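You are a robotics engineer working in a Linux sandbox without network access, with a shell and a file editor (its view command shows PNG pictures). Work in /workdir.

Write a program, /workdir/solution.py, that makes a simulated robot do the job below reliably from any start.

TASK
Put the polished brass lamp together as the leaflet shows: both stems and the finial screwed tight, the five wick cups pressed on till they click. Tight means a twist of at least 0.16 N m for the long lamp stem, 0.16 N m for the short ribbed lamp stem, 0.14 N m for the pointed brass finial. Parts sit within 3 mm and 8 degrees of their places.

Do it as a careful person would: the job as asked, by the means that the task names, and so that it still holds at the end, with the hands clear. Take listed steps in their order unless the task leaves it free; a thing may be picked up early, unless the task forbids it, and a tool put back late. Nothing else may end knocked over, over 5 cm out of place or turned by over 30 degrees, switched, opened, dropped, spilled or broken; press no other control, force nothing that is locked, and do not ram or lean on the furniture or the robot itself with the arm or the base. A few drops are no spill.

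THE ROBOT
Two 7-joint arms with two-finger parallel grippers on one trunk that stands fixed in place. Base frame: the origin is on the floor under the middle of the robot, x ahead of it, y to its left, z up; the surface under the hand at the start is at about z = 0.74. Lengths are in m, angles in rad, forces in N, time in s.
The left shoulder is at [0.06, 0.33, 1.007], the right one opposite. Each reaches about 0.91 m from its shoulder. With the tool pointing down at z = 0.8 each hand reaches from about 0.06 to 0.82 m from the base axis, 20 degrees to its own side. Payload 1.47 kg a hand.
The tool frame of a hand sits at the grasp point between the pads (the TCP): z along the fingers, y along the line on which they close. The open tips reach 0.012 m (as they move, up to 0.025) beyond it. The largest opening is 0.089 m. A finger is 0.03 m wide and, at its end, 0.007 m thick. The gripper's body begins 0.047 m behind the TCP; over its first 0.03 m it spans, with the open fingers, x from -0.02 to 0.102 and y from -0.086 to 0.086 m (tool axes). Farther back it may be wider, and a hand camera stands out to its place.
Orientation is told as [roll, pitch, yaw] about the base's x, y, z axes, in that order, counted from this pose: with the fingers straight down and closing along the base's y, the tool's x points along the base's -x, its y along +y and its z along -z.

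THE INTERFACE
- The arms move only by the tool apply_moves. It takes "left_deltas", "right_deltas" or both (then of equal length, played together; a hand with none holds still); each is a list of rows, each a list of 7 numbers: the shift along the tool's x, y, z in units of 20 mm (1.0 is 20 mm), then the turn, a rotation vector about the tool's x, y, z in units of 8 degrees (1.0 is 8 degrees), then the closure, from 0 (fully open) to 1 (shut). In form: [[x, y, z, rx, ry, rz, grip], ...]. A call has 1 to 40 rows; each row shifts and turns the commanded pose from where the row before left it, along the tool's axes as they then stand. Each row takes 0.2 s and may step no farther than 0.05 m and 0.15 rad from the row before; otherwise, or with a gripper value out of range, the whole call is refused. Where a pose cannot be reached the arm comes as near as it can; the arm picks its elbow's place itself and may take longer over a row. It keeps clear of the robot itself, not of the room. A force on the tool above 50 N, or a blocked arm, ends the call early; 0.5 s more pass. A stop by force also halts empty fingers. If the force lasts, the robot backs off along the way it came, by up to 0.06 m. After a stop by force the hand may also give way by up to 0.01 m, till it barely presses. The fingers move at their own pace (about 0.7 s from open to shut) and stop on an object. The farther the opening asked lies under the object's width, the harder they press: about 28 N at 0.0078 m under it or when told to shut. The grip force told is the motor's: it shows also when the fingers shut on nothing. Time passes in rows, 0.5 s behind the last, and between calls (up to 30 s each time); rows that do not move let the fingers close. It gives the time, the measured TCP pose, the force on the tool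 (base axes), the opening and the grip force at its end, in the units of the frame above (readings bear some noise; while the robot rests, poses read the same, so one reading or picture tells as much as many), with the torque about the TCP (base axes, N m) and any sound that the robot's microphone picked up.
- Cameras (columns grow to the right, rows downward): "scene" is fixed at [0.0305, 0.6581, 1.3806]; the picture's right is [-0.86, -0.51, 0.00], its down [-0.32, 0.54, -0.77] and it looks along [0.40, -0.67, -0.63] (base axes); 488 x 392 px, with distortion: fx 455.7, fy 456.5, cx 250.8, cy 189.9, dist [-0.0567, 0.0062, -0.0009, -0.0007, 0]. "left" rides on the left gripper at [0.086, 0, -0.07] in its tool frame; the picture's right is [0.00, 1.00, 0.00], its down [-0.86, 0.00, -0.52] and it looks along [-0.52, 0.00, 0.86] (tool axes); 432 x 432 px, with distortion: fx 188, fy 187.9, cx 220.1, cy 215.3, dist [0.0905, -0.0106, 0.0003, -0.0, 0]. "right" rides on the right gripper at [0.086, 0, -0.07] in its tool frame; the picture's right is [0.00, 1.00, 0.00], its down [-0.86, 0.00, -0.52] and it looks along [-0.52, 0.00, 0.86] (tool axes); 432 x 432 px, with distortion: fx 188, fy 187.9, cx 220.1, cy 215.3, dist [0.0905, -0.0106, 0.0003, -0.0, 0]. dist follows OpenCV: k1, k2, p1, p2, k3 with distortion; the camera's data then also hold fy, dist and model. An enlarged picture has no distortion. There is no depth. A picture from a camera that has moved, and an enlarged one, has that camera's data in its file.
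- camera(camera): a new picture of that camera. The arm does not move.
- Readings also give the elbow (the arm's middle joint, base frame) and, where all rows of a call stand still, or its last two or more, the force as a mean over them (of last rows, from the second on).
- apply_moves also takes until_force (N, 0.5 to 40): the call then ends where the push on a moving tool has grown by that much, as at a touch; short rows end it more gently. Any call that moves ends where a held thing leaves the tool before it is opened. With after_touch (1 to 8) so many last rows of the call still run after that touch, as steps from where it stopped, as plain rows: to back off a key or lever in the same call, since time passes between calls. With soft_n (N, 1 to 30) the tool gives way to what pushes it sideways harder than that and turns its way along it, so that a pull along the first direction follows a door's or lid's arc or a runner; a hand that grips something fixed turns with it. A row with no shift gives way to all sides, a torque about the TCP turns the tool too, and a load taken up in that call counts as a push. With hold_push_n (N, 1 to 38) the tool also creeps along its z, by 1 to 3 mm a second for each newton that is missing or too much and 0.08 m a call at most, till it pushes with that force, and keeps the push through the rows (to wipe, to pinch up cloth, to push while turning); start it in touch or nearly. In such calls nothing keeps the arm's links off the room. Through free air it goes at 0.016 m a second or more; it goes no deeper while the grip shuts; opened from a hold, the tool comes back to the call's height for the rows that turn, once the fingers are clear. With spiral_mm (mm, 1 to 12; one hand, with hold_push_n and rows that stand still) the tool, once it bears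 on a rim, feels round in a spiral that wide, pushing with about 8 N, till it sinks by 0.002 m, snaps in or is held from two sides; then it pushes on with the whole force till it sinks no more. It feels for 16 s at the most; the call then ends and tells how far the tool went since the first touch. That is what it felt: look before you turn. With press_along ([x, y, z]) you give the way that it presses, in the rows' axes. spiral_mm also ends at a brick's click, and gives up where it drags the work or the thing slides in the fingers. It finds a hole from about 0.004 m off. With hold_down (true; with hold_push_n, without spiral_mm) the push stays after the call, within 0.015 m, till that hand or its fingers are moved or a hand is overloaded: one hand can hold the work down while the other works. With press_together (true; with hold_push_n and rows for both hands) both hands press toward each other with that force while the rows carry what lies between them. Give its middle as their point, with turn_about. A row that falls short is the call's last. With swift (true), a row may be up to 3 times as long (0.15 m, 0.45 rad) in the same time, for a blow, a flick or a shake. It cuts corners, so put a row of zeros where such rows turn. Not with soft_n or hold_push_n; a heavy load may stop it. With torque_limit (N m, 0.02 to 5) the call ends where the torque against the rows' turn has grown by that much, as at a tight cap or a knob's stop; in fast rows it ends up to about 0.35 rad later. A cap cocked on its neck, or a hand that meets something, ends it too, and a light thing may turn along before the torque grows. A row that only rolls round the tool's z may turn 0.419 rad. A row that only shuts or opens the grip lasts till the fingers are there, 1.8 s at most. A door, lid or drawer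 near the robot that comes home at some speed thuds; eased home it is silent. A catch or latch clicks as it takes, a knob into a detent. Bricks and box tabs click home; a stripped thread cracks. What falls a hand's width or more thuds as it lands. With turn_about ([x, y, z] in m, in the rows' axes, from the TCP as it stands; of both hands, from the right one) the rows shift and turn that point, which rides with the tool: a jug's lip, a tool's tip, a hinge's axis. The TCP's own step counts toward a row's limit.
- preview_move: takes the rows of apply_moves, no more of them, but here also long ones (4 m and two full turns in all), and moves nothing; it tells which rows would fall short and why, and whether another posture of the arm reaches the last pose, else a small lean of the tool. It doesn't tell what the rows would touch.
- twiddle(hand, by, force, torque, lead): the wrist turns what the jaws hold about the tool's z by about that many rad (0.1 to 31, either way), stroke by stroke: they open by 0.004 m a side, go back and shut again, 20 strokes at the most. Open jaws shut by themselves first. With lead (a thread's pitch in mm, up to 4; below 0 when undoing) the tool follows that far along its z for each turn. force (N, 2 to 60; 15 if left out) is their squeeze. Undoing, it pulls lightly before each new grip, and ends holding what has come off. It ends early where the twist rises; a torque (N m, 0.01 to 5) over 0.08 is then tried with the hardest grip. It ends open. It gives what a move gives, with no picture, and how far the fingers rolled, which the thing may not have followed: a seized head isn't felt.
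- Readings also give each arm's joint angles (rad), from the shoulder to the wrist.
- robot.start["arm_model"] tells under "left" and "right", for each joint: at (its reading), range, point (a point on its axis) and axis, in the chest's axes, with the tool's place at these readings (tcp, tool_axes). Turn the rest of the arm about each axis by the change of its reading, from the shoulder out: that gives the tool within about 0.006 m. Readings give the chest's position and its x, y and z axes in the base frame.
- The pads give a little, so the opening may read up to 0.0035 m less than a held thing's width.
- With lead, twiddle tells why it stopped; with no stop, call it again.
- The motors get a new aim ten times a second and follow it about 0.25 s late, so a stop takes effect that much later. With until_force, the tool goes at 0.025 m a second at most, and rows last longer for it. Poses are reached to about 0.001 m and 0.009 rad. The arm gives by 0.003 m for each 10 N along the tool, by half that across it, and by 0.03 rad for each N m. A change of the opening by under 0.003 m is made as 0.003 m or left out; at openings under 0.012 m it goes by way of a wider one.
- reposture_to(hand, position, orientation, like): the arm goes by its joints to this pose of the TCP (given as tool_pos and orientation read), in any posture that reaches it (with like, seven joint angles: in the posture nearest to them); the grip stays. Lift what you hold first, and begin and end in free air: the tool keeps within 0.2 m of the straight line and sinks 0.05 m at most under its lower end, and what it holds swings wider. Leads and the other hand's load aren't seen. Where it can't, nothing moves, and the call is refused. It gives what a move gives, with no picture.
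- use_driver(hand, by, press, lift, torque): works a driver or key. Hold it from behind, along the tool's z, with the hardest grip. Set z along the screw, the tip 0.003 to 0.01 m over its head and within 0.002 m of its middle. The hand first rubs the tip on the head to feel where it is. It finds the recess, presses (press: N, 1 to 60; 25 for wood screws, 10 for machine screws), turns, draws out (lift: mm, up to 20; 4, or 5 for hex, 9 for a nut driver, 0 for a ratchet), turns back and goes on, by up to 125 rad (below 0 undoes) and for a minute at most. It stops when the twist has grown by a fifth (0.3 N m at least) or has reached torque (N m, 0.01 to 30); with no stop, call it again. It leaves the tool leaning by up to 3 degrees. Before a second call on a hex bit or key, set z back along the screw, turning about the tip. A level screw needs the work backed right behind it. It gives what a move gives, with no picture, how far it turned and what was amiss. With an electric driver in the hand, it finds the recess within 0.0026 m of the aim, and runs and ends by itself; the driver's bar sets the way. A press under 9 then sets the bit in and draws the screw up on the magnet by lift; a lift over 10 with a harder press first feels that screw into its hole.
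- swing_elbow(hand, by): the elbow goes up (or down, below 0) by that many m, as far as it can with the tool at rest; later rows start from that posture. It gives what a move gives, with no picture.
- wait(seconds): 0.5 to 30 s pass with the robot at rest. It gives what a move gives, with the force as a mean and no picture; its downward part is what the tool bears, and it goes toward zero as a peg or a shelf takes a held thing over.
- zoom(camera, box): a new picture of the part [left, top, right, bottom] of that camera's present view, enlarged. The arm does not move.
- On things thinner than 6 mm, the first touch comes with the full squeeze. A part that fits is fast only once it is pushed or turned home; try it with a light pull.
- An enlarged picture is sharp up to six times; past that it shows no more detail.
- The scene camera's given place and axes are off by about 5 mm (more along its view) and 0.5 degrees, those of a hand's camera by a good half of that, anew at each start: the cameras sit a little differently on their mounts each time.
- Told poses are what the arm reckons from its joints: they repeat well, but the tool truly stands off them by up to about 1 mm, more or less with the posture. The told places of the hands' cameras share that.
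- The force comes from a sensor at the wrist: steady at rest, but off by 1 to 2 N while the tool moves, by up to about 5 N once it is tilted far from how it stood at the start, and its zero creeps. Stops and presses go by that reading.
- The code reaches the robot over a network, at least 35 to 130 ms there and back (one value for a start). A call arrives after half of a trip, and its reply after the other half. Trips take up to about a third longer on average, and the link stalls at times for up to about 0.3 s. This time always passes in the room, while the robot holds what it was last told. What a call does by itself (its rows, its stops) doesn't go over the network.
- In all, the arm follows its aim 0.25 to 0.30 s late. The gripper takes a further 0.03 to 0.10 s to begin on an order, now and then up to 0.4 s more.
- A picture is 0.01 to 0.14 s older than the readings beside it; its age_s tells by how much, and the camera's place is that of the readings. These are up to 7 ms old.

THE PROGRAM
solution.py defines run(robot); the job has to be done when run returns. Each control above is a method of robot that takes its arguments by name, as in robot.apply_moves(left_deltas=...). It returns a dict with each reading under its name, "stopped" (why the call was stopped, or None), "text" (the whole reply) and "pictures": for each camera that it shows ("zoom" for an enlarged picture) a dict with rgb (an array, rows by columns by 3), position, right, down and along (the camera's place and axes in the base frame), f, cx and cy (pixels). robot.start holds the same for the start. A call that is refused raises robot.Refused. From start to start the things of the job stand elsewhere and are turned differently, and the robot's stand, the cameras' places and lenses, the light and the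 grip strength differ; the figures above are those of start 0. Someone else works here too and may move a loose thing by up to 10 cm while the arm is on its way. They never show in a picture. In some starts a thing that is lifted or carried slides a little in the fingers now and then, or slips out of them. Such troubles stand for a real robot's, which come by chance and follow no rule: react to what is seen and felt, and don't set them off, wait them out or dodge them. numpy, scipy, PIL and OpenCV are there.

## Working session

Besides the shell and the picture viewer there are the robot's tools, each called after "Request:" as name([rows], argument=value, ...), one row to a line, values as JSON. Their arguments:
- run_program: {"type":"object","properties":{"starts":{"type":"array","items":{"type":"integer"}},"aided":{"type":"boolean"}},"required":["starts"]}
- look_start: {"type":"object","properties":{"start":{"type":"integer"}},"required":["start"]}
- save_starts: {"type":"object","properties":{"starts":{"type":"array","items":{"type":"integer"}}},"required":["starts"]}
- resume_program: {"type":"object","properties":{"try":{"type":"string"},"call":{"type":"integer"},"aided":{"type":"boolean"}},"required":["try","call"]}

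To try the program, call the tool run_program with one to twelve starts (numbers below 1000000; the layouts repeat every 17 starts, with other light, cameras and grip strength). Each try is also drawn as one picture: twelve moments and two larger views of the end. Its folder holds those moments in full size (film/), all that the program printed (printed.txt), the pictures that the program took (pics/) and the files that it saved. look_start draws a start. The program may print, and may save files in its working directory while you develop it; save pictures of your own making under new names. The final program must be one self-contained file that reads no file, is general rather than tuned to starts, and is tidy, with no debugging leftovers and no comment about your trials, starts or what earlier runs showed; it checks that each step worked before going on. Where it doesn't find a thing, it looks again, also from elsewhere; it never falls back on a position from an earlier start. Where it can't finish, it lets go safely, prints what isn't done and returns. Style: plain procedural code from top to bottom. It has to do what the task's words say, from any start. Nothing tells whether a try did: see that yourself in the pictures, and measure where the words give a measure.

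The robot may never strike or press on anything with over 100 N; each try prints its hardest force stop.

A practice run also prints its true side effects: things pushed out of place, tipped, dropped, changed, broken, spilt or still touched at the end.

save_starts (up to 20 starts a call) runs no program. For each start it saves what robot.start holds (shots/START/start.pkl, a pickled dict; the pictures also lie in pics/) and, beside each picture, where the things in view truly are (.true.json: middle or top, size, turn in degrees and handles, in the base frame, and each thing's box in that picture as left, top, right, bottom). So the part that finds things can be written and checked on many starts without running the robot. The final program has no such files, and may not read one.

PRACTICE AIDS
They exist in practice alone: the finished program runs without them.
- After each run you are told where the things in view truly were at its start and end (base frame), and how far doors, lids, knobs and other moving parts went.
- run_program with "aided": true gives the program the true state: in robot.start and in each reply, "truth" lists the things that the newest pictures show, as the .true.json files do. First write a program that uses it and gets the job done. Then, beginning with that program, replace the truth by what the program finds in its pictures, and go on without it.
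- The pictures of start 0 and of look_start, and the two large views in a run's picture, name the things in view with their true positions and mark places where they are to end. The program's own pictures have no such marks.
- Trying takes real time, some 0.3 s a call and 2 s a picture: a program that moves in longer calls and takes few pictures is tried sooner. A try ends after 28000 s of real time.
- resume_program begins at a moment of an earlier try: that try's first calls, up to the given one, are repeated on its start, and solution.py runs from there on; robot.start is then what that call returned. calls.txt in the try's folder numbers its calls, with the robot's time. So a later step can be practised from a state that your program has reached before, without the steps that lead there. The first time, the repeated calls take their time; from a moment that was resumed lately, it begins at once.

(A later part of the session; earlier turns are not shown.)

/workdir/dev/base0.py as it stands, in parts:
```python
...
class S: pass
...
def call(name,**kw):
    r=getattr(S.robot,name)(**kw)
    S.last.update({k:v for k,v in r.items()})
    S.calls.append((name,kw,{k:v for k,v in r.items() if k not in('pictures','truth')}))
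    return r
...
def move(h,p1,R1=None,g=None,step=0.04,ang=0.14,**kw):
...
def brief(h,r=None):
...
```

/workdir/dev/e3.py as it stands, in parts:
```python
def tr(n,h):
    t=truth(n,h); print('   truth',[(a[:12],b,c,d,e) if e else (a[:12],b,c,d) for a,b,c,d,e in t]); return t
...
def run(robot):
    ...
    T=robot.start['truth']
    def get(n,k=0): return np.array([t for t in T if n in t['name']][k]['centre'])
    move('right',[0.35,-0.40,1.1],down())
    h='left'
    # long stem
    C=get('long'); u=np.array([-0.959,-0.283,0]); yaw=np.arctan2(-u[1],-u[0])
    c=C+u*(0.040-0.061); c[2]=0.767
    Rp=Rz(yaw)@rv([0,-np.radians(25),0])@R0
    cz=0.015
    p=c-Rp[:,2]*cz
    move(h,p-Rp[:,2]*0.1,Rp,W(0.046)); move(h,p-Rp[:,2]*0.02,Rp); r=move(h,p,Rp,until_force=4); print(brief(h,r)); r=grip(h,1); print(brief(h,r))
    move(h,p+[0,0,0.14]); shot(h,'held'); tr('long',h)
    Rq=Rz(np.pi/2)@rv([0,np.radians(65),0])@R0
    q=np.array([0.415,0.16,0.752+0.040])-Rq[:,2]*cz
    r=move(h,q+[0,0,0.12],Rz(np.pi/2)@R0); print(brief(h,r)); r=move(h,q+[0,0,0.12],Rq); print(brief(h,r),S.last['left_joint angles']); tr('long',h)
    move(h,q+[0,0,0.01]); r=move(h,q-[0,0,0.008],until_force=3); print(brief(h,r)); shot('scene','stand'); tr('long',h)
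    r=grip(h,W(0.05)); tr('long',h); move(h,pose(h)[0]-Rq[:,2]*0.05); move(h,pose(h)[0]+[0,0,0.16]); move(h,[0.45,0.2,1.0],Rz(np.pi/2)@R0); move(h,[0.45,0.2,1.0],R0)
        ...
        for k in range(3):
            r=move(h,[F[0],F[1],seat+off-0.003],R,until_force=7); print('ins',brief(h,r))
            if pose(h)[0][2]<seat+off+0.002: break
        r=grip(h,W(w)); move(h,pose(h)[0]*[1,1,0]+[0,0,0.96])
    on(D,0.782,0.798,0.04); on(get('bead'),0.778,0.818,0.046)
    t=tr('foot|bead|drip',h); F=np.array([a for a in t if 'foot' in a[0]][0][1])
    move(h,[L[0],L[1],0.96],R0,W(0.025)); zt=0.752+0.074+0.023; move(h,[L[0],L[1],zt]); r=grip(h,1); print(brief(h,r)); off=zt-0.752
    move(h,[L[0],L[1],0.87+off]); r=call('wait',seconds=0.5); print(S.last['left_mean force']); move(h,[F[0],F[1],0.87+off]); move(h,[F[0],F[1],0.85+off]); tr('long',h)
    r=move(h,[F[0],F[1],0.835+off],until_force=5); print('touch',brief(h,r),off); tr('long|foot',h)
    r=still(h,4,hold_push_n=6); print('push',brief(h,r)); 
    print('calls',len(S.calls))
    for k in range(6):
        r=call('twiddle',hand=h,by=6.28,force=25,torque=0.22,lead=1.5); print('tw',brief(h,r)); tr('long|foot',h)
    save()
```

Request:
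run_program(starts=[17,34,51,68], aided=true)

```text
start 17: the program ran to its end; ended at 58 s after 54 calls; force stops 0; side effects: none; picture: runs/006_start17/film.png
truly, at the start (base frame, m): wide drip dish middle [0.513, 0.258, 0.762], turned -38.0 degrees; brass bead middle [0.327, 0.107, 0.762], turned 6.0 degrees; five-armed lamp ring middle [0.299, 0.243, 0.764], turned 110.0 degrees; brass bead middle [0.368, -0.093, 0.762], turned -164.0 degrees; five-lipped oil bowl middle [0.513, -0.204, 0.763], turned 94.0 degrees; long lamp stem middle [0.423, 0.115, 0.766], turned -80.0 degrees; short ribbed lamp stem middle [0.44, -0.091, 0.766], turned -21.0 degrees; small wick cup middle [0.235, -0.302, 0.765], turned -6.0 degrees; small wick cup middle [0.492, -0.12, 0.765], turned 150.0 degrees; small wick cup middle [0.266, -0.193, 0.765], turned -99.0 degrees; small wick cup middle [0.477, -0.333, 0.755], turned -129.0 degrees; small wick cup middle [0.429, -0.185, 0.765], turned 26.0 degrees; pointed brass finial middle [0.326, -0.382, 0.754], turned 32.0 degrees; brass lamp foot middle [0.429, 0.01, 0.799], turned 90.0 degrees; red felt board middle [0.389, 0.01, 0.746], turned -90.0 degrees; brass lamp leaflet middle [0.722, -0.152, 0.873], turned -92.0 degrees
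truly, at the end (base frame, m): wide drip dish middle [0.513, 0.258, 0.762], turned -38.0 degrees; brass bead middle [0.327, 0.107, 0.762], turned 6.0 degrees; five-armed lamp ring middle [0.299, 0.243, 0.764], turned 110.0 degrees; brass bead middle [0.368, -0.093, 0.762], turned -164.0 degrees; five-lipped oil bowl middle [0.513, -0.204, 0.763], turned 94.0 degrees; long lamp stem middle [0.425, 0.118, 0.767], turned -86.0 degrees; short ribbed lamp stem middle [0.44, -0.091, 0.766], turned -21.0 degrees; small wick cup middle [0.235, -0.302, 0.765], turned -6.0 degrees; small wick cup middle [0.492, -0.12, 0.765], turned 150.0 degrees; small wick cup middle [0.266, -0.193, 0.765], turned -99.0 degrees; small wick cup middle [0.477, -0.333, 0.755], turned -129.0 degrees; small wick cup middle [0.429, -0.185, 0.765], turned 26.0 degrees; pointed brass finial middle [0.326, -0.382, 0.754], turned 32.0 degrees; brass lamp foot middle [0.429, 0.01, 0.799], turned 90.0 degrees; red felt board middle [0.389, 0.01, 0.746], turned -90.0 degrees; brass lamp leaflet middle [0.722, -0.152, 0.873], turned -92.0 degrees
0.015 25 0.04 [0.1, 0.2, 0.2] [-0.1, -1.3, 1.8] 0.0293 28.4 -> None 0.0293 [0.3, -0.2, -2.9] [-0.0005  0.0004 -0.0002] 91
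0.015 25 0.015 [0.3, 0.5, 0.1] [-0.7, 0.7, 3.4] 0.0293 27.4 -> None 0.0293 [0.3, -0.1, -2.4] [-0.0005  0.0004 -0.    ] 91
0.011 0 0.04 [0.2, 0.0, 0.5] [1.0, -0.1, 0.1] 0.0293 27.9 -> None 0.0293 [0.3, -0.3, -2.9] [-0.0005 -0.0004  0.0008] 91
0.015 25 0.04 [0.4, -0.1, 0.2] [0.9, -2.0, 2.4] 0.0296 27.9 -> None 0.0296 [0.4, -0.4, -2.6] [ 0.0002 -0.0001 -0.0007] 91
0.016 0 0.04 [0.1, 0.3, -0.4] [0.4, 0.0, 0.5] 0.0293 27.5 -> None 0.0293 [0.3, 0.4, -2.2] [-0.0004 -0.0004  0.002 ] 91
0.015 25 0.01 [-0.1, 0.1, 0.1] [0.0, -1.3, 1.4] 0.0293 27.8 -> None 0.0293 [-0.1, 0.3, -2.8] [-0.0006  0.0002 -0.0011] 91

start 34: the program ran to its end; ended at 62 s after 54 calls; force stops 0; side effects: none; picture: runs/006_start34/film.png
truly, at the start (base frame, m): wide drip dish middle [0.513, 0.258, 0.762], turned -38.0 degrees; brass bead middle [0.327, 0.107, 0.762], turned 6.0 degrees; five-armed lamp ring middle [0.299, 0.243, 0.764], turned 110.0 degrees; brass bead middle [0.368, -0.093, 0.762], turned -164.0 degrees; five-lipped oil bowl middle [0.513, -0.204, 0.763], turned 94.0 degrees; long lamp stem middle [0.423, 0.115, 0.766], turned -80.0 degrees; short ribbed lamp stem middle [0.44, -0.091, 0.766], turned -21.0 degrees; small wick cup middle [0.235, -0.302, 0.765], turned -6.0 degrees; small wick cup middle [0.492, -0.12, 0.765], turned 150.0 degrees; small wick cup middle [0.266, -0.193, 0.765], turned -99.0 degrees; small wick cup middle [0.477, -0.333, 0.755], turned -129.0 degrees; small wick cup middle [0.429, -0.185, 0.765], turned 26.0 degrees; pointed brass finial middle [0.326, -0.382, 0.754], turned 32.0 degrees; brass lamp foot middle [0.429, 0.01, 0.799], turned 90.0 degrees; red felt board middle [0.389, 0.01, 0.746], turned -90.0 degrees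; brass lamp leaflet middle [0.722, -0.152, 0.873], turned -92.0 degrees
truly, at the end (base frame, m): wide drip dish middle [0.513, 0.258, 0.762], turned -38.0 degrees; brass bead middle [0.327, 0.107, 0.762], turned 6.0 degrees; five-armed lamp ring middle [0.299, 0.243, 0.764], turned 110.0 degrees; brass bead middle [0.368, -0.093, 0.762], turned -164.0 degrees; five-lipped oil bowl middle [0.513, -0.204, 0.763], turned 94.0 degrees; long lamp stem middle [0.424, 0.115, 0.766], turned -80.0 degrees; short ribbed lamp stem middle [0.44, -0.091, 0.766], turned -21.0 degrees; small wick cup middle [0.235, -0.302, 0.765], turned -6.0 degrees; small wick cup middle [0.492, -0.12, 0.765], turned 150.0 degrees; small wick cup middle [0.266, -0.193, 0.765], turned -99.0 degrees; small wick cup middle [0.477, -0.333, 0.755], turned -129.0 degrees; small wick cup middle [0.429, -0.185, 0.765], turned 26.0 degrees; pointed brass finial middle [0.326, -0.382, 0.754], turned 32.0 degrees; brass lamp foot middle [0.429, 0.01, 0.799], turned 90.0 degrees; red felt board middle [0.389, 0.01, 0.746], turned -90.0 degrees; brass lamp leaflet middle [0.722, -0.152, 0.873], turned -92.0 degrees
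0.015 25 0.04 [0.0, -0.1, 0.0] [-0.6, 0.0, 3.7] 0.0291 27.9 -> None 0.0291 [-0.1, 0.0, -3.2] [-0.0015 -0.0003 -0.0007] 91
0.015 25 0.015 [0.0, -0.2, -0.1] [-0.5, 0.4, 2.7] 0.0291 28.3 -> None 0.0291 [0.2, -0.2, -2.8] [ 0.0004  0.0004 -0.0021] 94
0.011 0 0.04 [0.1, -0.2, 0.0] [0.4, -0.4, 0.4] 0.0291 27.8 -> None 0.0291 [0.1, -0.1, -2.8] [ 0.0005  0.0005 -0.0002] 91
0.015 25 0.04 [0.0, 0.0, 0.0] [-0.7, 0.5, 3.0] 0.0291 28.4 -> None 0.0291 [-0.1, -0.1, -2.9] [ 0.0003  0.0006 -0.    ] 91
0.016 0 0.04 [0.2, -0.1, -0.3] [0.1, -0.3, -0.2] 0.0291 28.0 -> None 0.0291 [0.5, 0.1, -2.7] [-0.0001  0.0002  0.001 ] 91
0.015 25 0.01 [0.3, -0.3, 0.4] [-1.0, 1.9, 4.5] 0.0291 27.8 -> None 0.0291 [0.3, 0.1, -3.1] [-0.0006 -0.0001 -0.0036] 93

start 51: the program ran to its end; ended at 58 s after 54 calls; force stops 0; side effects: none; picture: runs/006_start51/film.png
truly, at the start (base frame, m): wide drip dish middle [0.513, 0.258, 0.762], turned -38.0 degrees; brass bead middle [0.327, 0.107, 0.762], turned 6.0 degrees; five-armed lamp ring middle [0.299, 0.243, 0.764], turned 110.0 degrees; brass bead middle [0.368, -0.093, 0.762], turned -164.0 degrees; five-lipped oil bowl middle [0.513, -0.204, 0.763], turned 94.0 degrees; long lamp stem middle [0.423, 0.115, 0.766], turned -80.0 degrees; short ribbed lamp stem middle [0.44, -0.091, 0.766], turned -21.0 degrees; small wick cup middle [0.235, -0.302, 0.765], turned -6.0 degrees; small wick cup middle [0.492, -0.12, 0.765], turned 150.0 degrees; small wick cup middle [0.266, -0.193, 0.765], turned -99.0 degrees; small wick cup middle [0.477, -0.333, 0.755], turned -129.0 degrees; small wick cup middle [0.429, -0.185, 0.765], turned 26.0 degrees; pointed brass finial middle [0.326, -0.382, 0.754], turned 32.0 degrees; brass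 lamp foot middle [0.429, 0.01, 0.799], turned 90.0 degrees; red felt board middle [0.389, 0.01, 0.746], turned -90.0 degrees; brass lamp leaflet middle [0.722, -0.152, 0.873], turned -92.0 degrees
truly, at the end (base frame, m): wide drip dish middle [0.513, 0.258, 0.762], turned -38.0 degrees; brass bead middle [0.327, 0.107, 0.762], turned 6.0 degrees; five-armed lamp ring middle [0.299, 0.243, 0.764], turned 110.0 degrees; brass bead middle [0.368, -0.093, 0.762], turned -164.0 degrees; five-lipped oil bowl middle [0.513, -0.204, 0.763], turned 94.0 degrees; long lamp stem middle [0.423, 0.116, 0.766], turned -80.0 degrees; short ribbed lamp stem middle [0.44, -0.091, 0.766], turned -21.0 degrees; small wick cup middle [0.235, -0.302, 0.765], turned -6.0 degrees; small wick cup middle [0.492, -0.12, 0.765], turned 150.0 degrees; small wick cup middle [0.266, -0.193, 0.765], turned -99.0 degrees; small wick cup middle [0.477, -0.333, 0.755], turned -129.0 degrees; small wick cup middle [0.429, -0.185, 0.765], turned 26.0 degrees; pointed brass finial middle [0.326, -0.382, 0.754], turned 32.0 degrees; brass lamp foot middle [0.429, 0.01, 0.799], turned 90.0 degrees; red felt board middle [0.389, 0.01, 0.746], turned -90.0 degrees; brass lamp leaflet middle [0.722, -0.152, 0.873], turned -92.0 degrees
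0.015 25 0.04 [-0.9, 0.8, -0.7] [-2.6, 1.7, 4.8] 0.0293 28.1 -> None 0.0293 [-0.7, 0.8, -3.6] [ 0.0002  0.0003 -0.0014] 91
0.015 25 0.015 [-0.5, 0.5, -0.3] [1.6, 0.6, 2.0] 0.0293 27.9 -> None 0.0293 [-0.6, 0.9, -3.7] [ 0.0002  0.0006 -0.0007] 91
0.011 0 0.04 [0.1, -0.2, -0.2] [-1.0, 0.3, 0.2] 0.0293 27.7 -> None 0.0293 [0.1, 0.1, -3.0] [0.0001 0.0003 0.0001] 91
0.015 25 0.04 [-1.2, 0.9, 0.6] [0.0, 0.8, 3.6] 0.0293 27.8 -> None 0.0293 [-0.5, 0.7, -3.5] [-0.0001  0.0003 -0.0006] 91
0.016 0 0.04 [0.2, 0.0, 0.1] [1.4, -0.1, -0.1] 0.0293 28.7 -> None 0.0293 [0.0, -0.1, -2.8] [0.     0.     0.0011] 91
0.015 25 0.01 [-0.6, 0.8, -0.5] [-0.3, 1.1, 2.1] 0.0293 28.3 -> None 0.0293 [-0.6, 0.8, -3.7] [-0.0001  0.0004 -0.0003] 91

start 68: the program ran to its end; ended at 64 s after 54 calls; force stops 0; side effects: none; picture: runs/006_start68/film.png
truly, at the start (base frame, m): wide drip dish middle [0.513, 0.258, 0.762], turned -38.0 degrees; brass bead middle [0.327, 0.107, 0.762], turned 6.0 degrees; five-armed lamp ring middle [0.299, 0.243, 0.764], turned 110.0 degrees; brass bead middle [0.368, -0.093, 0.762], turned -164.0 degrees; five-lipped oil bowl middle [0.513, -0.204, 0.763], turned 94.0 degrees; long lamp stem middle [0.423, 0.115, 0.766], turned -80.0 degrees; short ribbed lamp stem middle [0.44, -0.091, 0.766], turned -21.0 degrees; small wick cup middle [0.235, -0.302, 0.765], turned -6.0 degrees; small wick cup middle [0.492, -0.12, 0.765], turned 150.0 degrees; small wick cup middle [0.266, -0.193, 0.765], turned -99.0 degrees; small wick cup middle [0.477, -0.333, 0.755], turned -129.0 degrees; small wick cup middle [0.429, -0.185, 0.765], turned 26.0 degrees; pointed brass finial middle [0.326, -0.382, 0.754], turned 32.0 degrees; brass lamp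 foot middle [0.429, 0.01, 0.799], turned 90.0 degrees; red felt board middle [0.389, 0.01, 0.746], turned -90.0 degrees; brass lamp leaflet middle [0.722, -0.152, 0.873], turned -92.0 degrees
truly, at the end (base frame, m): wide drip dish middle [0.513, 0.258, 0.762], turned -38.0 degrees; brass bead middle [0.327, 0.107, 0.762], turned 6.0 degrees; five-armed lamp ring middle [0.299, 0.243, 0.764], turned 110.0 degrees; brass bead middle [0.368, -0.093, 0.762], turned -164.0 degrees; five-lipped oil bowl middle [0.513, -0.204, 0.763], turned 94.0 degrees; long lamp stem middle [0.43, 0.103, 0.767], turned -75.0 degrees; short ribbed lamp stem middle [0.44, -0.091, 0.766], turned -21.0 degrees; small wick cup middle [0.235, -0.302, 0.765], turned -6.0 degrees; small wick cup middle [0.492, -0.12, 0.765], turned 150.0 degrees; small wick cup middle [0.266, -0.193, 0.765], turned -99.0 degrees; small wick cup middle [0.477, -0.333, 0.755], turned -129.0 degrees; small wick cup middle [0.429, -0.185, 0.765], turned 26.0 degrees; pointed brass finial middle [0.326, -0.382, 0.754], turned 32.0 degrees; brass lamp foot middle [0.429, 0.01, 0.799], turned 90.0 degrees; red felt board middle [0.389, 0.01, 0.746], turned -90.0 degrees; brass lamp leaflet middle [0.722, -0.152, 0.873], turned -92.0 degrees
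0.015 25 0.04 [0.0, 0.0, 0.2] [-0.3, -0.1, 0.7] 0.029 27.6 -> None 0.029 [-0.1, 0.1, -2.4] [-0.0006  0.0002 -0.    ] 91
0.015 25 0.015 [0.1, 0.0, 0.2] [0.0, -0.2, 0.3] 0.0297 28.0 -> None 0.0297 [0.0, 0.0, -2.7] [-0.     -0.0004 -0.0015] 92
0.011 0 0.04 [-0.1, -0.1, 0.3] [0.1, -0.1, 0.2] 0.0297 27.8 -> None 0.0297 [0.1, -0.2, -3.5] [ 0.0001 -0.001   0.001 ] 91
0.015 25 0.04 [0.1, -0.1, 0.2] [0.6, -1.5, 1.5] 0.029 27.9 -> None 0.029 [0.1, 0.1, -2.5] [ 0.0006  0.0004 -0.0014] 91
0.016 0 0.04 [0.2, 0.1, 0.1] [0.0, 0.3, 0.2] 0.029 28.1 -> None 0.029 [0.4, 0.0, -2.9] [-0.0008 -0.0005  0.002 ] 91
0.015 25 0.01 [-0.1, 0.0, 0.5] [0.1, 0.0, 0.7] 0.03 28.1 -> None 0.0297 [0.0, 0.2, -2.8] [-0.0002 -0.0005 -0.0008] 91
```

```bash
cd /workdir; for d in runs/00[6-9]*; do echo $d; cut -c1-300 $d/printed.txt; done
```

```text
runs/006_start17
0.015 25 0.04 [0.1, 0.2, 0.2] [-0.1, -1.3, 1.8] 0.0293 28.4 -> None 0.0293 [0.3, -0.2, -2.9] [-0.0005  0.0004 -0.0002] 91
0.015 25 0.015 [0.3, 0.5, 0.1] [-0.7, 0.7, 3.4] 0.0293 27.4 -> None 0.0293 [0.3, -0.1, -2.4] [-0.0005  0.0004 -0.    ] 91
0.011 0 0.04 [0.2, 0.0, 0.5] [1.0, -0.1, 0.1] 0.0293 27.9 -> None 0.0293 [0.3, -0.3, -2.9] [-0.0005 -0.0004  0.0008] 91
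0.015 25 0.04 [0.4, -0.1, 0.2] [0.9, -2.0, 2.4] 0.0296 27.9 -> None 0.0296 [0.4, -0.4, -2.6] [ 0.0002 -0.0001 -0.0007] 91
0.016 0 0.04 [0.1, 0.3, -0.4] [0.4, 0.0, 0.5] 0.0293 27.5 -> None 0.0293 [0.3, 0.4, -2.2] [-0.0004 -0.0004  0.002 ] 91
0.015 25 0.01 [-0.1, 0.1, 0.1] [0.0, -1.3, 1.4] 0.0293 27.8 -> None 0.0293 [-0.1, 0.3, -2.8] [-0.0006  0.0002 -0.0011] 91
runs/006_start34
0.015 25 0.04 [0.0, -0.1, 0.0] [-0.6, 0.0, 3.7] 0.0291 27.9 -> None 0.0291 [-0.1, 0.0, -3.2] [-0.0015 -0.0003 -0.0007] 91
0.015 25 0.015 [0.0, -0.2, -0.1] [-0.5, 0.4, 2.7] 0.0291 28.3 -> None 0.0291 [0.2, -0.2, -2.8] [ 0.0004  0.0004 -0.0021] 94
0.011 0 0.04 [0.1, -0.2, 0.0] [0.4, -0.4, 0.4] 0.0291 27.8 -> None 0.0291 [0.1, -0.1, -2.8] [ 0.0005  0.0005 -0.0002] 91
0.015 25 0.04 [0.0, 0.0, 0.0] [-0.7, 0.5, 3.0] 0.0291 28.4 -> None 0.0291 [-0.1, -0.1, -2.9] [ 0.0003  0.0006 -0.    ] 91
0.016 0 0.04 [0.2, -0.1, -0.3] [0.1, -0.3, -0.2] 0.0291 28.0 -> None 0.0291 [0.5, 0.1, -2.7] [-0.0001  0.0002  0.001 ] 91
0.015 25 0.01 [0.3, -0.3, 0.4] [-1.0, 1.9, 4.5] 0.0291 27.8 -> None 0.0291 [0.3, 0.1, -3.1] [-0.0006 -0.0001 -0.0036] 93
runs/006_start51
0.015 25 0.04 [-0.9, 0.8, -0.7] [-2.6, 1.7, 4.8] 0.0293 28.1 -> None 0.0293 [-0.7, 0.8, -3.6] [ 0.0002  0.0003 -0.0014] 91
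0.015 25 0.015 [-0.5, 0.5, -0.3] [1.6, 0.6, 2.0] 0.0293 27.9 -> None 0.0293 [-0.6, 0.9, -3.7] [ 0.0002  0.0006 -0.0007] 91
0.011 0 0.04 [0.1, -0.2, -0.2] [-1.0, 0.3, 0.2] 0.0293 27.7 -> None 0.0293 [0.1, 0.1, -3.0] [0.0001 0.0003 0.0001] 91
0.015 25 0.04 [-1.2, 0.9, 0.6] [0.0, 0.8, 3.6] 0.0293 27.8 -> None 0.0293 [-0.5, 0.7, -3.5] [-0.0001  0.0003 -0.0006] 91
0.016 0 0.04 [0.2, 0.0, 0.1] [1.4, -0.1, -0.1] 0.0293 28.7 -> None 0.0293 [0.0, -0.1, -2.8] [0.     0.     0.0011] 91
0.015 25 0.01 [-0.6, 0.8, -0.5] [-0.3, 1.1, 2.1] 0.0293 28.3 -> None 0.0293 [-0.6, 0.8, -3.7] [-0.0001  0.0004 -0.0003] 91
runs/006_start68
0.015 25 0.04 [0.0, 0.0, 0.2] [-0.3, -0.1, 0.7] 0.029 27.6 -> None 0.029 [-0.1, 0.1, -2.4] [-0.0006  0.0002 -0.    ] 91
0.015 25 0.015 [0.1, 0.0, 0.2] [0.0, -0.2, 0.3] 0.0297 28.0 -> None 0.0297 [0.0, 0.0, -2.7] [-0.     -0.0004 -0.0015] 92
0.011 0 0.04 [-0.1, -0.1, 0.3] [0.1, -0.1, 0.2] 0.0297 27.8 -> None 0.0297 [0.1, -0.2, -3.5] [ 0.0001 -0.001   0.001 ] 91
0.015 25 0.04 [0.1, -0.1, 0.2] [0.6, -1.5, 1.5] 0.029 27.9 -> None 0.029 [0.1, 0.1, -2.5] [ 0.0006  0.0004 -0.0014] 91
0.016 0 0.04 [0.2, 0.1, 0.1] [0.0, 0.3, 0.2] 0.029 28.1 -> None 0.029 [0.4, 0.0, -2.9] [-0.0008 -0.0005  0.002 ] 91
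0.015 25 0.01 [-0.1, 0.0, 0.5] [0.1, 0.0, 0.7] 0.03 28.1 -> None 0.0297 [0.0, 0.2, -2.8] [-0.0002 -0.0005 -0.0008] 91
```

```bash
cd /workdir/dev; python3 - <<'E'
s=open('base0.py').read()
s+='''
import builtins
_LOG=open('dev.txt','w')
def print(*a): builtins.print(*a,file=_LOG,flush=True)
'''
open('base0.py','w').write(s)
s=open('e3.py').read()
s=s.replace("cz=0.015","cz=0.0165").replace("r=move(h,[F[0],F[1],0.835+off],until_force=5)","r=move(h,[F[0],F[1],0.835+off],until_force=5)")
s=s.replace("""    for k in range(6):
        r=call('twiddle',hand=h,by=6.28,force=25,torque=0.22,lead=1.5); print('tw',brief(h,r)); tr('long|foot',h)
""","""    for k in range(7):
        r=call('twiddle',hand=h,by=6.28,force=25,torque=0.22,lead=1.5); print('tw',brief(h,r),S.last['left_joint angles'][6]); tr('long|foot',h)
        if r['stopped']: print(r['stopped'])
    print(r['text'])
""")
open('e3.py','w').write(s)
E
cat base0.py e3.py > ../solution.py
```

```text
(no output)
```

Request:
run_program(starts=[17,68], aided=true)

```text
start 17: the program ran to its end; ended at 80 s after 68 calls; force stops 0; side effects: none; picture: runs/007_start17/film.png
truly, at the start (base frame, m): wide drip dish middle [0.513, 0.258, 0.762], turned -38.0 degrees; brass bead middle [0.327, 0.107, 0.762], turned 6.0 degrees; five-armed lamp ring middle [0.299, 0.243, 0.764], turned 110.0 degrees; brass bead middle [0.368, -0.093, 0.762], turned -164.0 degrees; five-lipped oil bowl middle [0.513, -0.204, 0.763], turned 94.0 degrees; long lamp stem middle [0.423, 0.115, 0.766], turned -80.0 degrees; short ribbed lamp stem middle [0.44, -0.091, 0.766], turned -21.0 degrees; small wick cup middle [0.235, -0.302, 0.765], turned -6.0 degrees; small wick cup middle [0.492, -0.12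, 0.765], turned 150.0 degrees; small wick cup middle [0.266, -0.193, 0.765], turned -99.0 degrees; small wick cup middle [0.477, -0.333, 0.755], turned -129.0 degrees; small wick cup middle [0.429, -0.185, 0.765], turned 26.0 degrees; pointed brass finial middle [0.326, -0.382, 0.754], turned 32.0 degrees; brass lamp foot middle [0.429, 0.01, 0.799], turned 90.0 degrees; red felt board middle [0.389, 0.01, 0.746], turned -90.0 degrees; brass lamp leaflet middle [0.722, -0.152, 0.873], turned -92.0 degrees
truly, at the end (base frame, m): wide drip dish middle [0.43, 0.01, 0.808], turned -39.0 degrees; brass bead middle [0.429, 0.011, 0.828], turned 6.0 degrees; five-armed lamp ring middle [0.299, 0.243, 0.764], turned 110.0 degrees; brass bead middle [0.368, -0.093, 0.762], turned -164.0 degrees; five-lipped oil bowl middle [0.513, -0.204, 0.763], turned 94.0 degrees; long lamp stem middle [0.433, 0.097, 0.767], turned -78.0 degrees; short ribbed lamp stem middle [0.44, -0.091, 0.766], turned -21.0 degrees; small wick cup middle [0.235, -0.302, 0.765], turned -6.0 degrees; small wick cup middle [0.492, -0.12, 0.765], turned 150.0 degrees; small wick cup middle [0.266, -0.193, 0.765], turned -99.0 degrees; small wick cup middle [0.477, -0.333, 0.755], turned -129.0 degrees; small wick cup middle [0.429, -0.185, 0.765], turned 26.0 degrees; pointed brass finial middle [0.326, -0.382, 0.754], turned 32.0 degrees; brass lamp foot middle [0.429, 0.01, 0.799], turned 90.0 degrees; red felt board middle [0.389, 0.01, 0.746], turned -90.0 degrees; brass lamp leaflet middle [0.722, -0.152, 0.873], turned -92.0 degrees

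start 68: the program ran to its end; ended at 282 s after 68 calls; force stops 0; side effects: sa long is still touched; picture: runs/007_start68/film.png
truly, at the start (base frame, m): wide drip dish middle [0.513, 0.258, 0.762], turned -38.0 degrees; brass bead middle [0.327, 0.107, 0.762], turned 6.0 degrees; five-armed lamp ring middle [0.299, 0.243, 0.764], turned 110.0 degrees; brass bead middle [0.368, -0.093, 0.762], turned -164.0 degrees; five-lipped oil bowl middle [0.513, -0.204, 0.763], turned 94.0 degrees; long lamp stem middle [0.423, 0.115, 0.766], turned -80.0 degrees; short ribbed lamp stem middle [0.44, -0.091, 0.766], turned -21.0 degrees; small wick cup middle [0.235, -0.302, 0.765], turned -6.0 degrees; small wick cup middle [0.492, -0.12, 0.765], turned 150.0 degrees; small wick cup middle [0.266, -0.193, 0.765], turned -99.0 degrees; small wick cup middle [0.477, -0.333, 0.755], turned -129.0 degrees; small wick cup middle [0.429, -0.185, 0.765], turned 26.0 degrees; pointed brass finial middle [0.326, -0.382, 0.754], turned 32.0 degrees; brass lamp foot middle [0.429, 0.01, 0.799], turned 90.0 degrees; red felt board middle [0.389, 0.01, 0.746], turned -90.0 degrees; brass lamp leaflet middle [0.722, -0.152, 0.873], turned -92.0 degrees
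truly, at the end (base frame, m): wide drip dish middle [0.429, 0.009, 0.808], turned -39.0 degrees; brass bead middle [0.429, 0.01, 0.828], turned 5.0 degrees; five-armed lamp ring middle [0.299, 0.243, 0.764], turned 110.0 degrees; brass bead middle [0.368, -0.093, 0.762], turned -164.0 degrees; five-lipped oil bowl middle [0.513, -0.204, 0.763], turned 94.0 degrees; long lamp stem middle [0.429, 0.01, 0.9], turned 94.0 degrees; short ribbed lamp stem middle [0.44, -0.091, 0.766], turned -21.0 degrees; small wick cup middle [0.235, -0.302, 0.765], turned -6.0 degrees; small wick cup middle [0.492, -0.12, 0.765], turned 150.0 degrees; small wick cup middle [0.266, -0.193, 0.765], turned -99.0 degrees; small wick cup middle [0.477, -0.333, 0.755], turned -129.0 degrees; small wick cup middle [0.429, -0.185, 0.765], turned 26.0 degrees; pointed brass finial middle [0.326, -0.382, 0.754], turned 32.0 degrees; brass lamp foot middle [0.429, 0.01, 0.799], turned 90.0 degrees; red felt board middle [0.389, 0.01, 0.746], turned -90.0 degrees; brass lamp leaflet middle [0.722, -0.152, 0.873], turned -92.0 degrees
```

```bash
cd /workdir; cut -c1-400 runs/007_start17/dev.txt; tail -42 runs/007_start68/dev.txt | head -22 | cut -c1-400
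```

```text
t=5.5 p=[0.436, 0.1189, 0.782] o=[0.002, -0.435, 0.286] F=[-0.3, -0.3, 0.2] T=[0.05, -0.02, 0.02] w=0.0455 gf=0.0 {}
t=6.7 p=[0.436, 0.1183, 0.7823] o=[0.002, -0.442, 0.285] F=[0.3, 0.6, 0.5] T=[0.02, 0.1, 0.01] w=0.0293 gf=27.9 {}
   truth [('long lamp st', [0.434, 0.089, 0.767], -78.0, 91)]
t=10.8 p=[0.4156, 0.1751, 0.9187] o=[-0.002, 0.002, 1.569] F=[0.3, -0.2, -0.2] T=[0.02, 0.04, 0.0] w=0.0 gf=22.5 {}
t=13.2 p=[0.4142, 0.1745, 0.9197] o=[-0.002, 1.135, 1.569] F=[0.3, -0.1, 0.0] T=[0.01, 0.04, -0.04] w=0.0 gf=22.6 {} [0.059, -0.045, -0.199, 2.531, 1.187, 1.3, -2.464]
   truth [('long lamp st', [0.433, 0.097, 0.767], -78.0, 91)]
t=15.7 p=[0.416, 0.1755, 0.7908] o=[0.004, 1.133, 1.572] F=[0.0, 0.1, 0.3] T=[0.03, 0.01, 0.01] w=0.0 gf=22.9 {}
   truth [('long lamp st', [0.433, 0.097, 0.767], -78.0, 91)]
   truth [('long lamp st', [0.433, 0.097, 0.767], -78.0, 91)]
   truth [('long lamp st', [0.433, 0.097, 0.767], -78.0, 91)]
grip t=29.7 p=[0.5118, 0.2586, 0.7816] o=[0.004, 0.002, -0.002] F=[-0.2, -0.2, 0.7] T=[0.09, -0.05, 0.0] w=0.0235 gf=27.8 {}
t=33.7 p=[0.4299, 0.0091, 0.9199] o=[-0.003, -0.004, 0.0] F=[0.0, 0.0, -1.7] T=[-0.01, 0.01, -0.01] w=0.0235 gf=28.1 {}
ins t=37.6 p=[0.4284, 0.0105, 0.8275] o=[0.003, 0.004, 0.0] F=[0.2, -0.1, -1.8] T=[0.01, 0.04, 0.01] w=0.0235 gf=28.1 {'stopped': 'stopped in row 2 (left hand): the force on the tool changed by as much as was asked; the c'}
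grip t=45.1 p=[0.3273, 0.1069, 0.7778] o=[0.0, 0.002, 0.0] F=[-0.1, 0.0, 0.2] T=[0.0, -0.01, 0.01] w=0.0316 gf=28.1 {}
t=48.4 p=[0.4301, 0.0091, 0.9166] o=[0.003, -0.007, -0.002] F=[0.7, 0.0, -0.3] T=[0.0, 0.11, 0.01] w=0.0316 gf=28.0 {}
ins t=51.7 p=[0.4295, 0.0103, 0.8436] o=[-0.002, 0.0, 0.0] F=[0.3, 0.1, 0.5] T=[-0.01, 0.0, 0.0] w=0.0316 gf=28.0 {'stopped': 'stopped in row 1 (left hand): the force on the tool changed by as much as was asked; the c'}
   truth [('wide drip di', [0.43, 0.01, 0.808], -39.0, 0), ('brass bead', [0.429, 0.011, 0.828], 6.0, 0), ('brass bead', [0.368, -0.093, 0.762], -164.0, 0), ('brass lamp f', [0.429, 0.01, 0.799], 90.0, 0)]
t=57.5 p=[0.4329, 0.0969, 0.8484] o=[0.0, 0.0, 0.0] F=[0.2, -0.3, 0.0] T=[0.04, 0.02, 0.02] w=0.0 gf=22.6 {}
[0.34, -0.04, 0.26]
   truth [('long lamp st', [0.433, 0.097, 0.767], -78.0, 91)]
touch t=63.1 p=[0.4285, 0.0105, 0.9316] o=[0.0, 0.0, 0.0] F=[0.1, -0.6, 0.3] T=[0.08, 0.02, 0.01] w=0.0 gf=23.1 {} 0.09699999999999998
   truth [('long lamp st', [0.433, 0.097, 0.767], -78.0, 91), ('brass lamp f', [0.429, 0.01, 0.799], 90.0, 0)]
push t=64.6 p=[0.4291, 0.0105, 0.9215] o=[0.0, 0.0, 0.0] F=[0.1, -0.2, 0.1] T=[0.01, 0.01, 0.01] w=0.0 gf=23.0 {}
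calls 44
tw t=66.7 p=[0.4291, 0.0105, 0.9216] o=[0.0, 0.0, 0.0] F=[0.1, 0.0, 0.4] T=[0.0, 0.0, 0.01] w=0.0 gf=22.6 {'stopped': 'the jaws are shut, and hold nothing', 'fingers rolled': 0.0, 'strokes': 0} -2.393
   truth [('long lamp st', [0.433, 0.097, 0.767], -78.0, 91), ('brass lamp f', [0.429, 0.01, 0.799], 90.0, 0)]
the jaws are shut, and hold nothing
tw t=68.8 p=[0.4291, 0.0105, 0.9216] o=[0.0, 0.0, 0.0] F=[0.2, 0.0, 0.4] T=[-0.02, 0.02, 0.01] w=0.0 gf=22.5 {'stopped': 'the jaws are shut, and hold nothing', 'fingers rolled': 0.0, 'strokes': 0} -2.393
   truth [('long lamp st', [0.433, 0.097, 0.767], -78.0, 91), ('brass lamp f', [0.429, 0.01, 0.799], 90.0, 0)]
the jaws are shut, and hold nothing
tw t=71.0 p=[0.4291, 0.0105, 0.9216] o=[0.0, 0.0, 0.0] F=[0.0, 0.2, 0.3] T=[-0.03, -0.01, 0.01] w=0.0 gf=23.0 {'stopped': 'the jaws are shut, and hold nothing', 'fingers rolled': 0.0, 'strokes': 0} -2.393
   truth [('long lamp st', [0.433, 0.097, 0.767], -78.0, 91), ('brass lamp f', [0.429, 0.01, 0.799], 90.0, 0)]
the jaws are shut, and hold nothing
tw t=73.2 p=[0.4291, 0.0105, 0.9216] o=[0.0, 0.0, 0.0] F=[0.2, 0.1, 0.3] T=[-0.02, 0.02, 0.02] w=0.0 gf=23.5 {'stopped': 'the jaws are shut, and hold nothing', 'fingers rolled': 0.0, 'strokes': 0} -2.393
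   truth [('long lamp st', [0.433, 0.097, 0.767], -78.0, 91), ('brass lamp f', [0.429, 0.01, 0.799], 90.0, 0)]
the jaws are shut, and hold nothing
tw t=75.3 p=[0.4291, 0.0105, 0.9216] o=[0.0, 0.0, 0.0] F=[0.1, 0.2, 0.3] T=[-0.03, 0.01, 0.02] w=0.0 gf=22.3 {'stopped': 'the jaws are shut, and hold nothing', 'fingers rolled': 0.0, 'strokes': 0} -2.393
   truth [('long lamp st', [0.433, 0.097, 0.767], -78.0, 91), ('brass lamp f', [0.429, 0.01, 0.799], 90.0, 0)]
the jaws are shut, and hold nothing
tw t=77.5 p=[0.4291, 0.0105, 0.9216] o=[0.0, 0.0, 0.0] F=[0.2, 0.0, 0.3] T=[-0.01, 0.01, 0.01] w=0.0 gf=22.8 {'stopped': 'the jaws are shut, and hold nothing', 'fingers rolled': 0.0, 'strokes': 0} -2.393
   truth [('long lamp st', [0.433, 0.097, 0.767], -78.0, 91), ('brass lamp f', [0.429, 0.01, 0.799], 90.0, 0)]
the jaws are shut, and hold nothing
tw t=79.7 p=[0.4291, 0.0105, 0.9216] o=[0.0, 0.0, 0.0] F=[0.1, 0.1, 0.2] T=[-0.01, 0.0, 0.0] w=0.0 gf=22.7 {'stopped': 'the jaws are shut, and hold nothing', 'fingers rolled': 0.0, 'strokes': 0} -2.393
   truth [('long lamp st', [0.433, 0.097, 0.767], -78.0, 91), ('brass lamp f', [0.429, 0.01, 0.799], 90.0, 0)]
the jaws are shut, and hold nothing
clock: 79.7
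left_tool_pos: [0.4291, 0.0105, 0.9216]
left_orientation: [0.0, 0.0, 0.0]
left_wrist_force: [0.1, 0.1, 0.2]
left_mean force: [0.15, 0.08, 0.29]
left_ft_torque: [-0.01, 0.0, 0.0]
left_grip_width: 0.0
left_grip_force: 22.7
left_joint angles: [0.363, 0.115, 0.363, 2.047, -0.049, 0.988, -2.393]
left_elbow: [0.1299, 0.2831, 1.292]
right_tool_pos: [0.3496, -0.4003, 1.0998]
right_orientation: [0.002, -0.002, 0.002]
right_wrist_force: [0.1, 0.0, 0.4]
right_mean force: [0.09, -0.02, 0.38]
right_ft_torque: [0.01, 0.02, 0.0]
right_grip_width: 0.0887
right_grip_force: 0.1
right_joint angles: [1.108, -1.026, -0.703, 2.142, -0.611, 1.841, -2.635]
right_elbow: [-0.012, -0.551, 1.193]
chest position: [0.0001, 0.0001, 1.0072]
chest axes: [[1.0, 0.0, 0.0], [0.0, 1.0, 0.0], [0.0, 0.0, 1.0]]
fingers rolled: 0.0
strokes: 0
stopped: the jaws are shut, and hold nothing
   truth [('long lamp st', [0.429, 0.01, 0.905], 79.0, 0), ('brass lamp f', [0.429, 0.01, 0.799], 90.0, 0)]
push t=75.5 p=[0.4291, 0.0102, 0.9415] o=[0.0, -0.002, 0.0] F=[-2.4, 1.9, 4.2] T=[0.1, 0.07, -0.01] w=0.0099 gf=27.7 {}
calls 44
tw t=102.8 p=[0.4287, 0.0098, 0.9393] o=[0.003, -0.004, 0.007] F=[0.0, 0.0, -0.2] T=[0.01, 0.0, 0.0] w=0.0175 gf=0.1 {'fingers rolled': 6.283, 'strokes': 3} -2.393
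   truth [('long lamp st', [0.429, 0.01, 0.904], 80.0, 0), ('brass lamp f', [0.429, 0.01, 0.799], 90.0, 0)]
tw t=130.4 p=[0.4292, 0.01, 0.9377] o=[0.002, -0.005, 0.007] F=[-0.1, 0.2, 0.1] T=[-0.04, -0.01, 0.0] w=0.0175 gf=0.1 {'fingers rolled': 6.283, 'strokes': 3} -2.386
   truth [('long lamp st', [0.429, 0.01, 0.902], 81.0, 0), ('brass lamp f', [0.429, 0.01, 0.799], 90.0, 0)]
tw t=158.3 p=[0.4289, 0.0098, 0.9363] o=[-0.002, -0.005, 0.01] F=[0.0, 0.1, 0.0] T=[-0.01, 0.0, 0.0] w=0.0165 gf=0.0 {'fingers rolled': 6.283, 'strokes': 3} -2.381
   truth [('long lamp st', [0.429, 0.01, 0.901], 82.0, 0), ('brass lamp f', [0.429, 0.01, 0.799], 90.0, 0)]
tw t=185.6 p=[0.4292, 0.0101, 0.935] o=[-0.003, -0.002, 0.015] F=[0.0, 0.3, 0.0] T=[-0.04, 0.0, 0.0] w=0.0165 gf=0.1 {'fingers rolled': 6.283, 'strokes': 3} -2.377
   truth [('long lamp st', [0.429, 0.01, 0.9], 98.0, 0), ('brass lamp f', [0.429, 0.01, 0.799], 90.0, 0)]
tw t=215.2 p=[0.4289, 0.01, 0.9345] o=[-0.005, 0.002, 0.017] F=[0.1, 0.3, 0.0] T=[-0.04, 0.02, 0.0] w=0.0165 gf=0.0 {'fingers rolled': 6.283, 'strokes': 3} -2.377
   truth [('long lamp st', [0.429, 0.01, 0.9], 97.0, 0), ('brass lamp f', [0.429, 0.01, 0.799], 90.0, 0)]
tw t=244.4 p=[0.4292, 0.0102, 0.9338] o=[-0.004, 0.0, 0.021] F=[-0.3, -0.1, 0.3] T=[0.01, -0.04, 0.0] w=0.0165 gf=0.0 {'fingers rolled': 6.283, 'strokes': 3} -2.37
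   truth [('long lamp st', [0.429, 0.01, 0.9], 97.0, 0), ('brass lamp f', [0.429, 0.01, 0.799], 90.0, 0)]
tw t=282.0 p=[0.4288, 0.0101, 0.9337] o=[0.0, 0.004, 1.459] F=[0.0, 0.0, 0.4] T=[-0.01, 0.0, -0.01] w=0.0172 gf=0.0 {'stopped': 'it turns too hard, or the strokes slip, at about 0.16 N m', 'fingers rolled': 4.136, 'strokes': 4} -0.937
   truth [('long lamp st', [0.429, 0.01, 0.9], 94.0, 0), ('brass lamp f', [0.429, 0.01, 0.799], 90.0, 0)]
it turns too hard, or the strokes slip, at about 0.16 N m
clock: 282.0
left_tool_pos: [0.4288, 0.0101, 0.9337]
left_orientation: [0.0, 0.004, 1.459]
left_wrist_force: [0.0, 0.0, 0.4]
```

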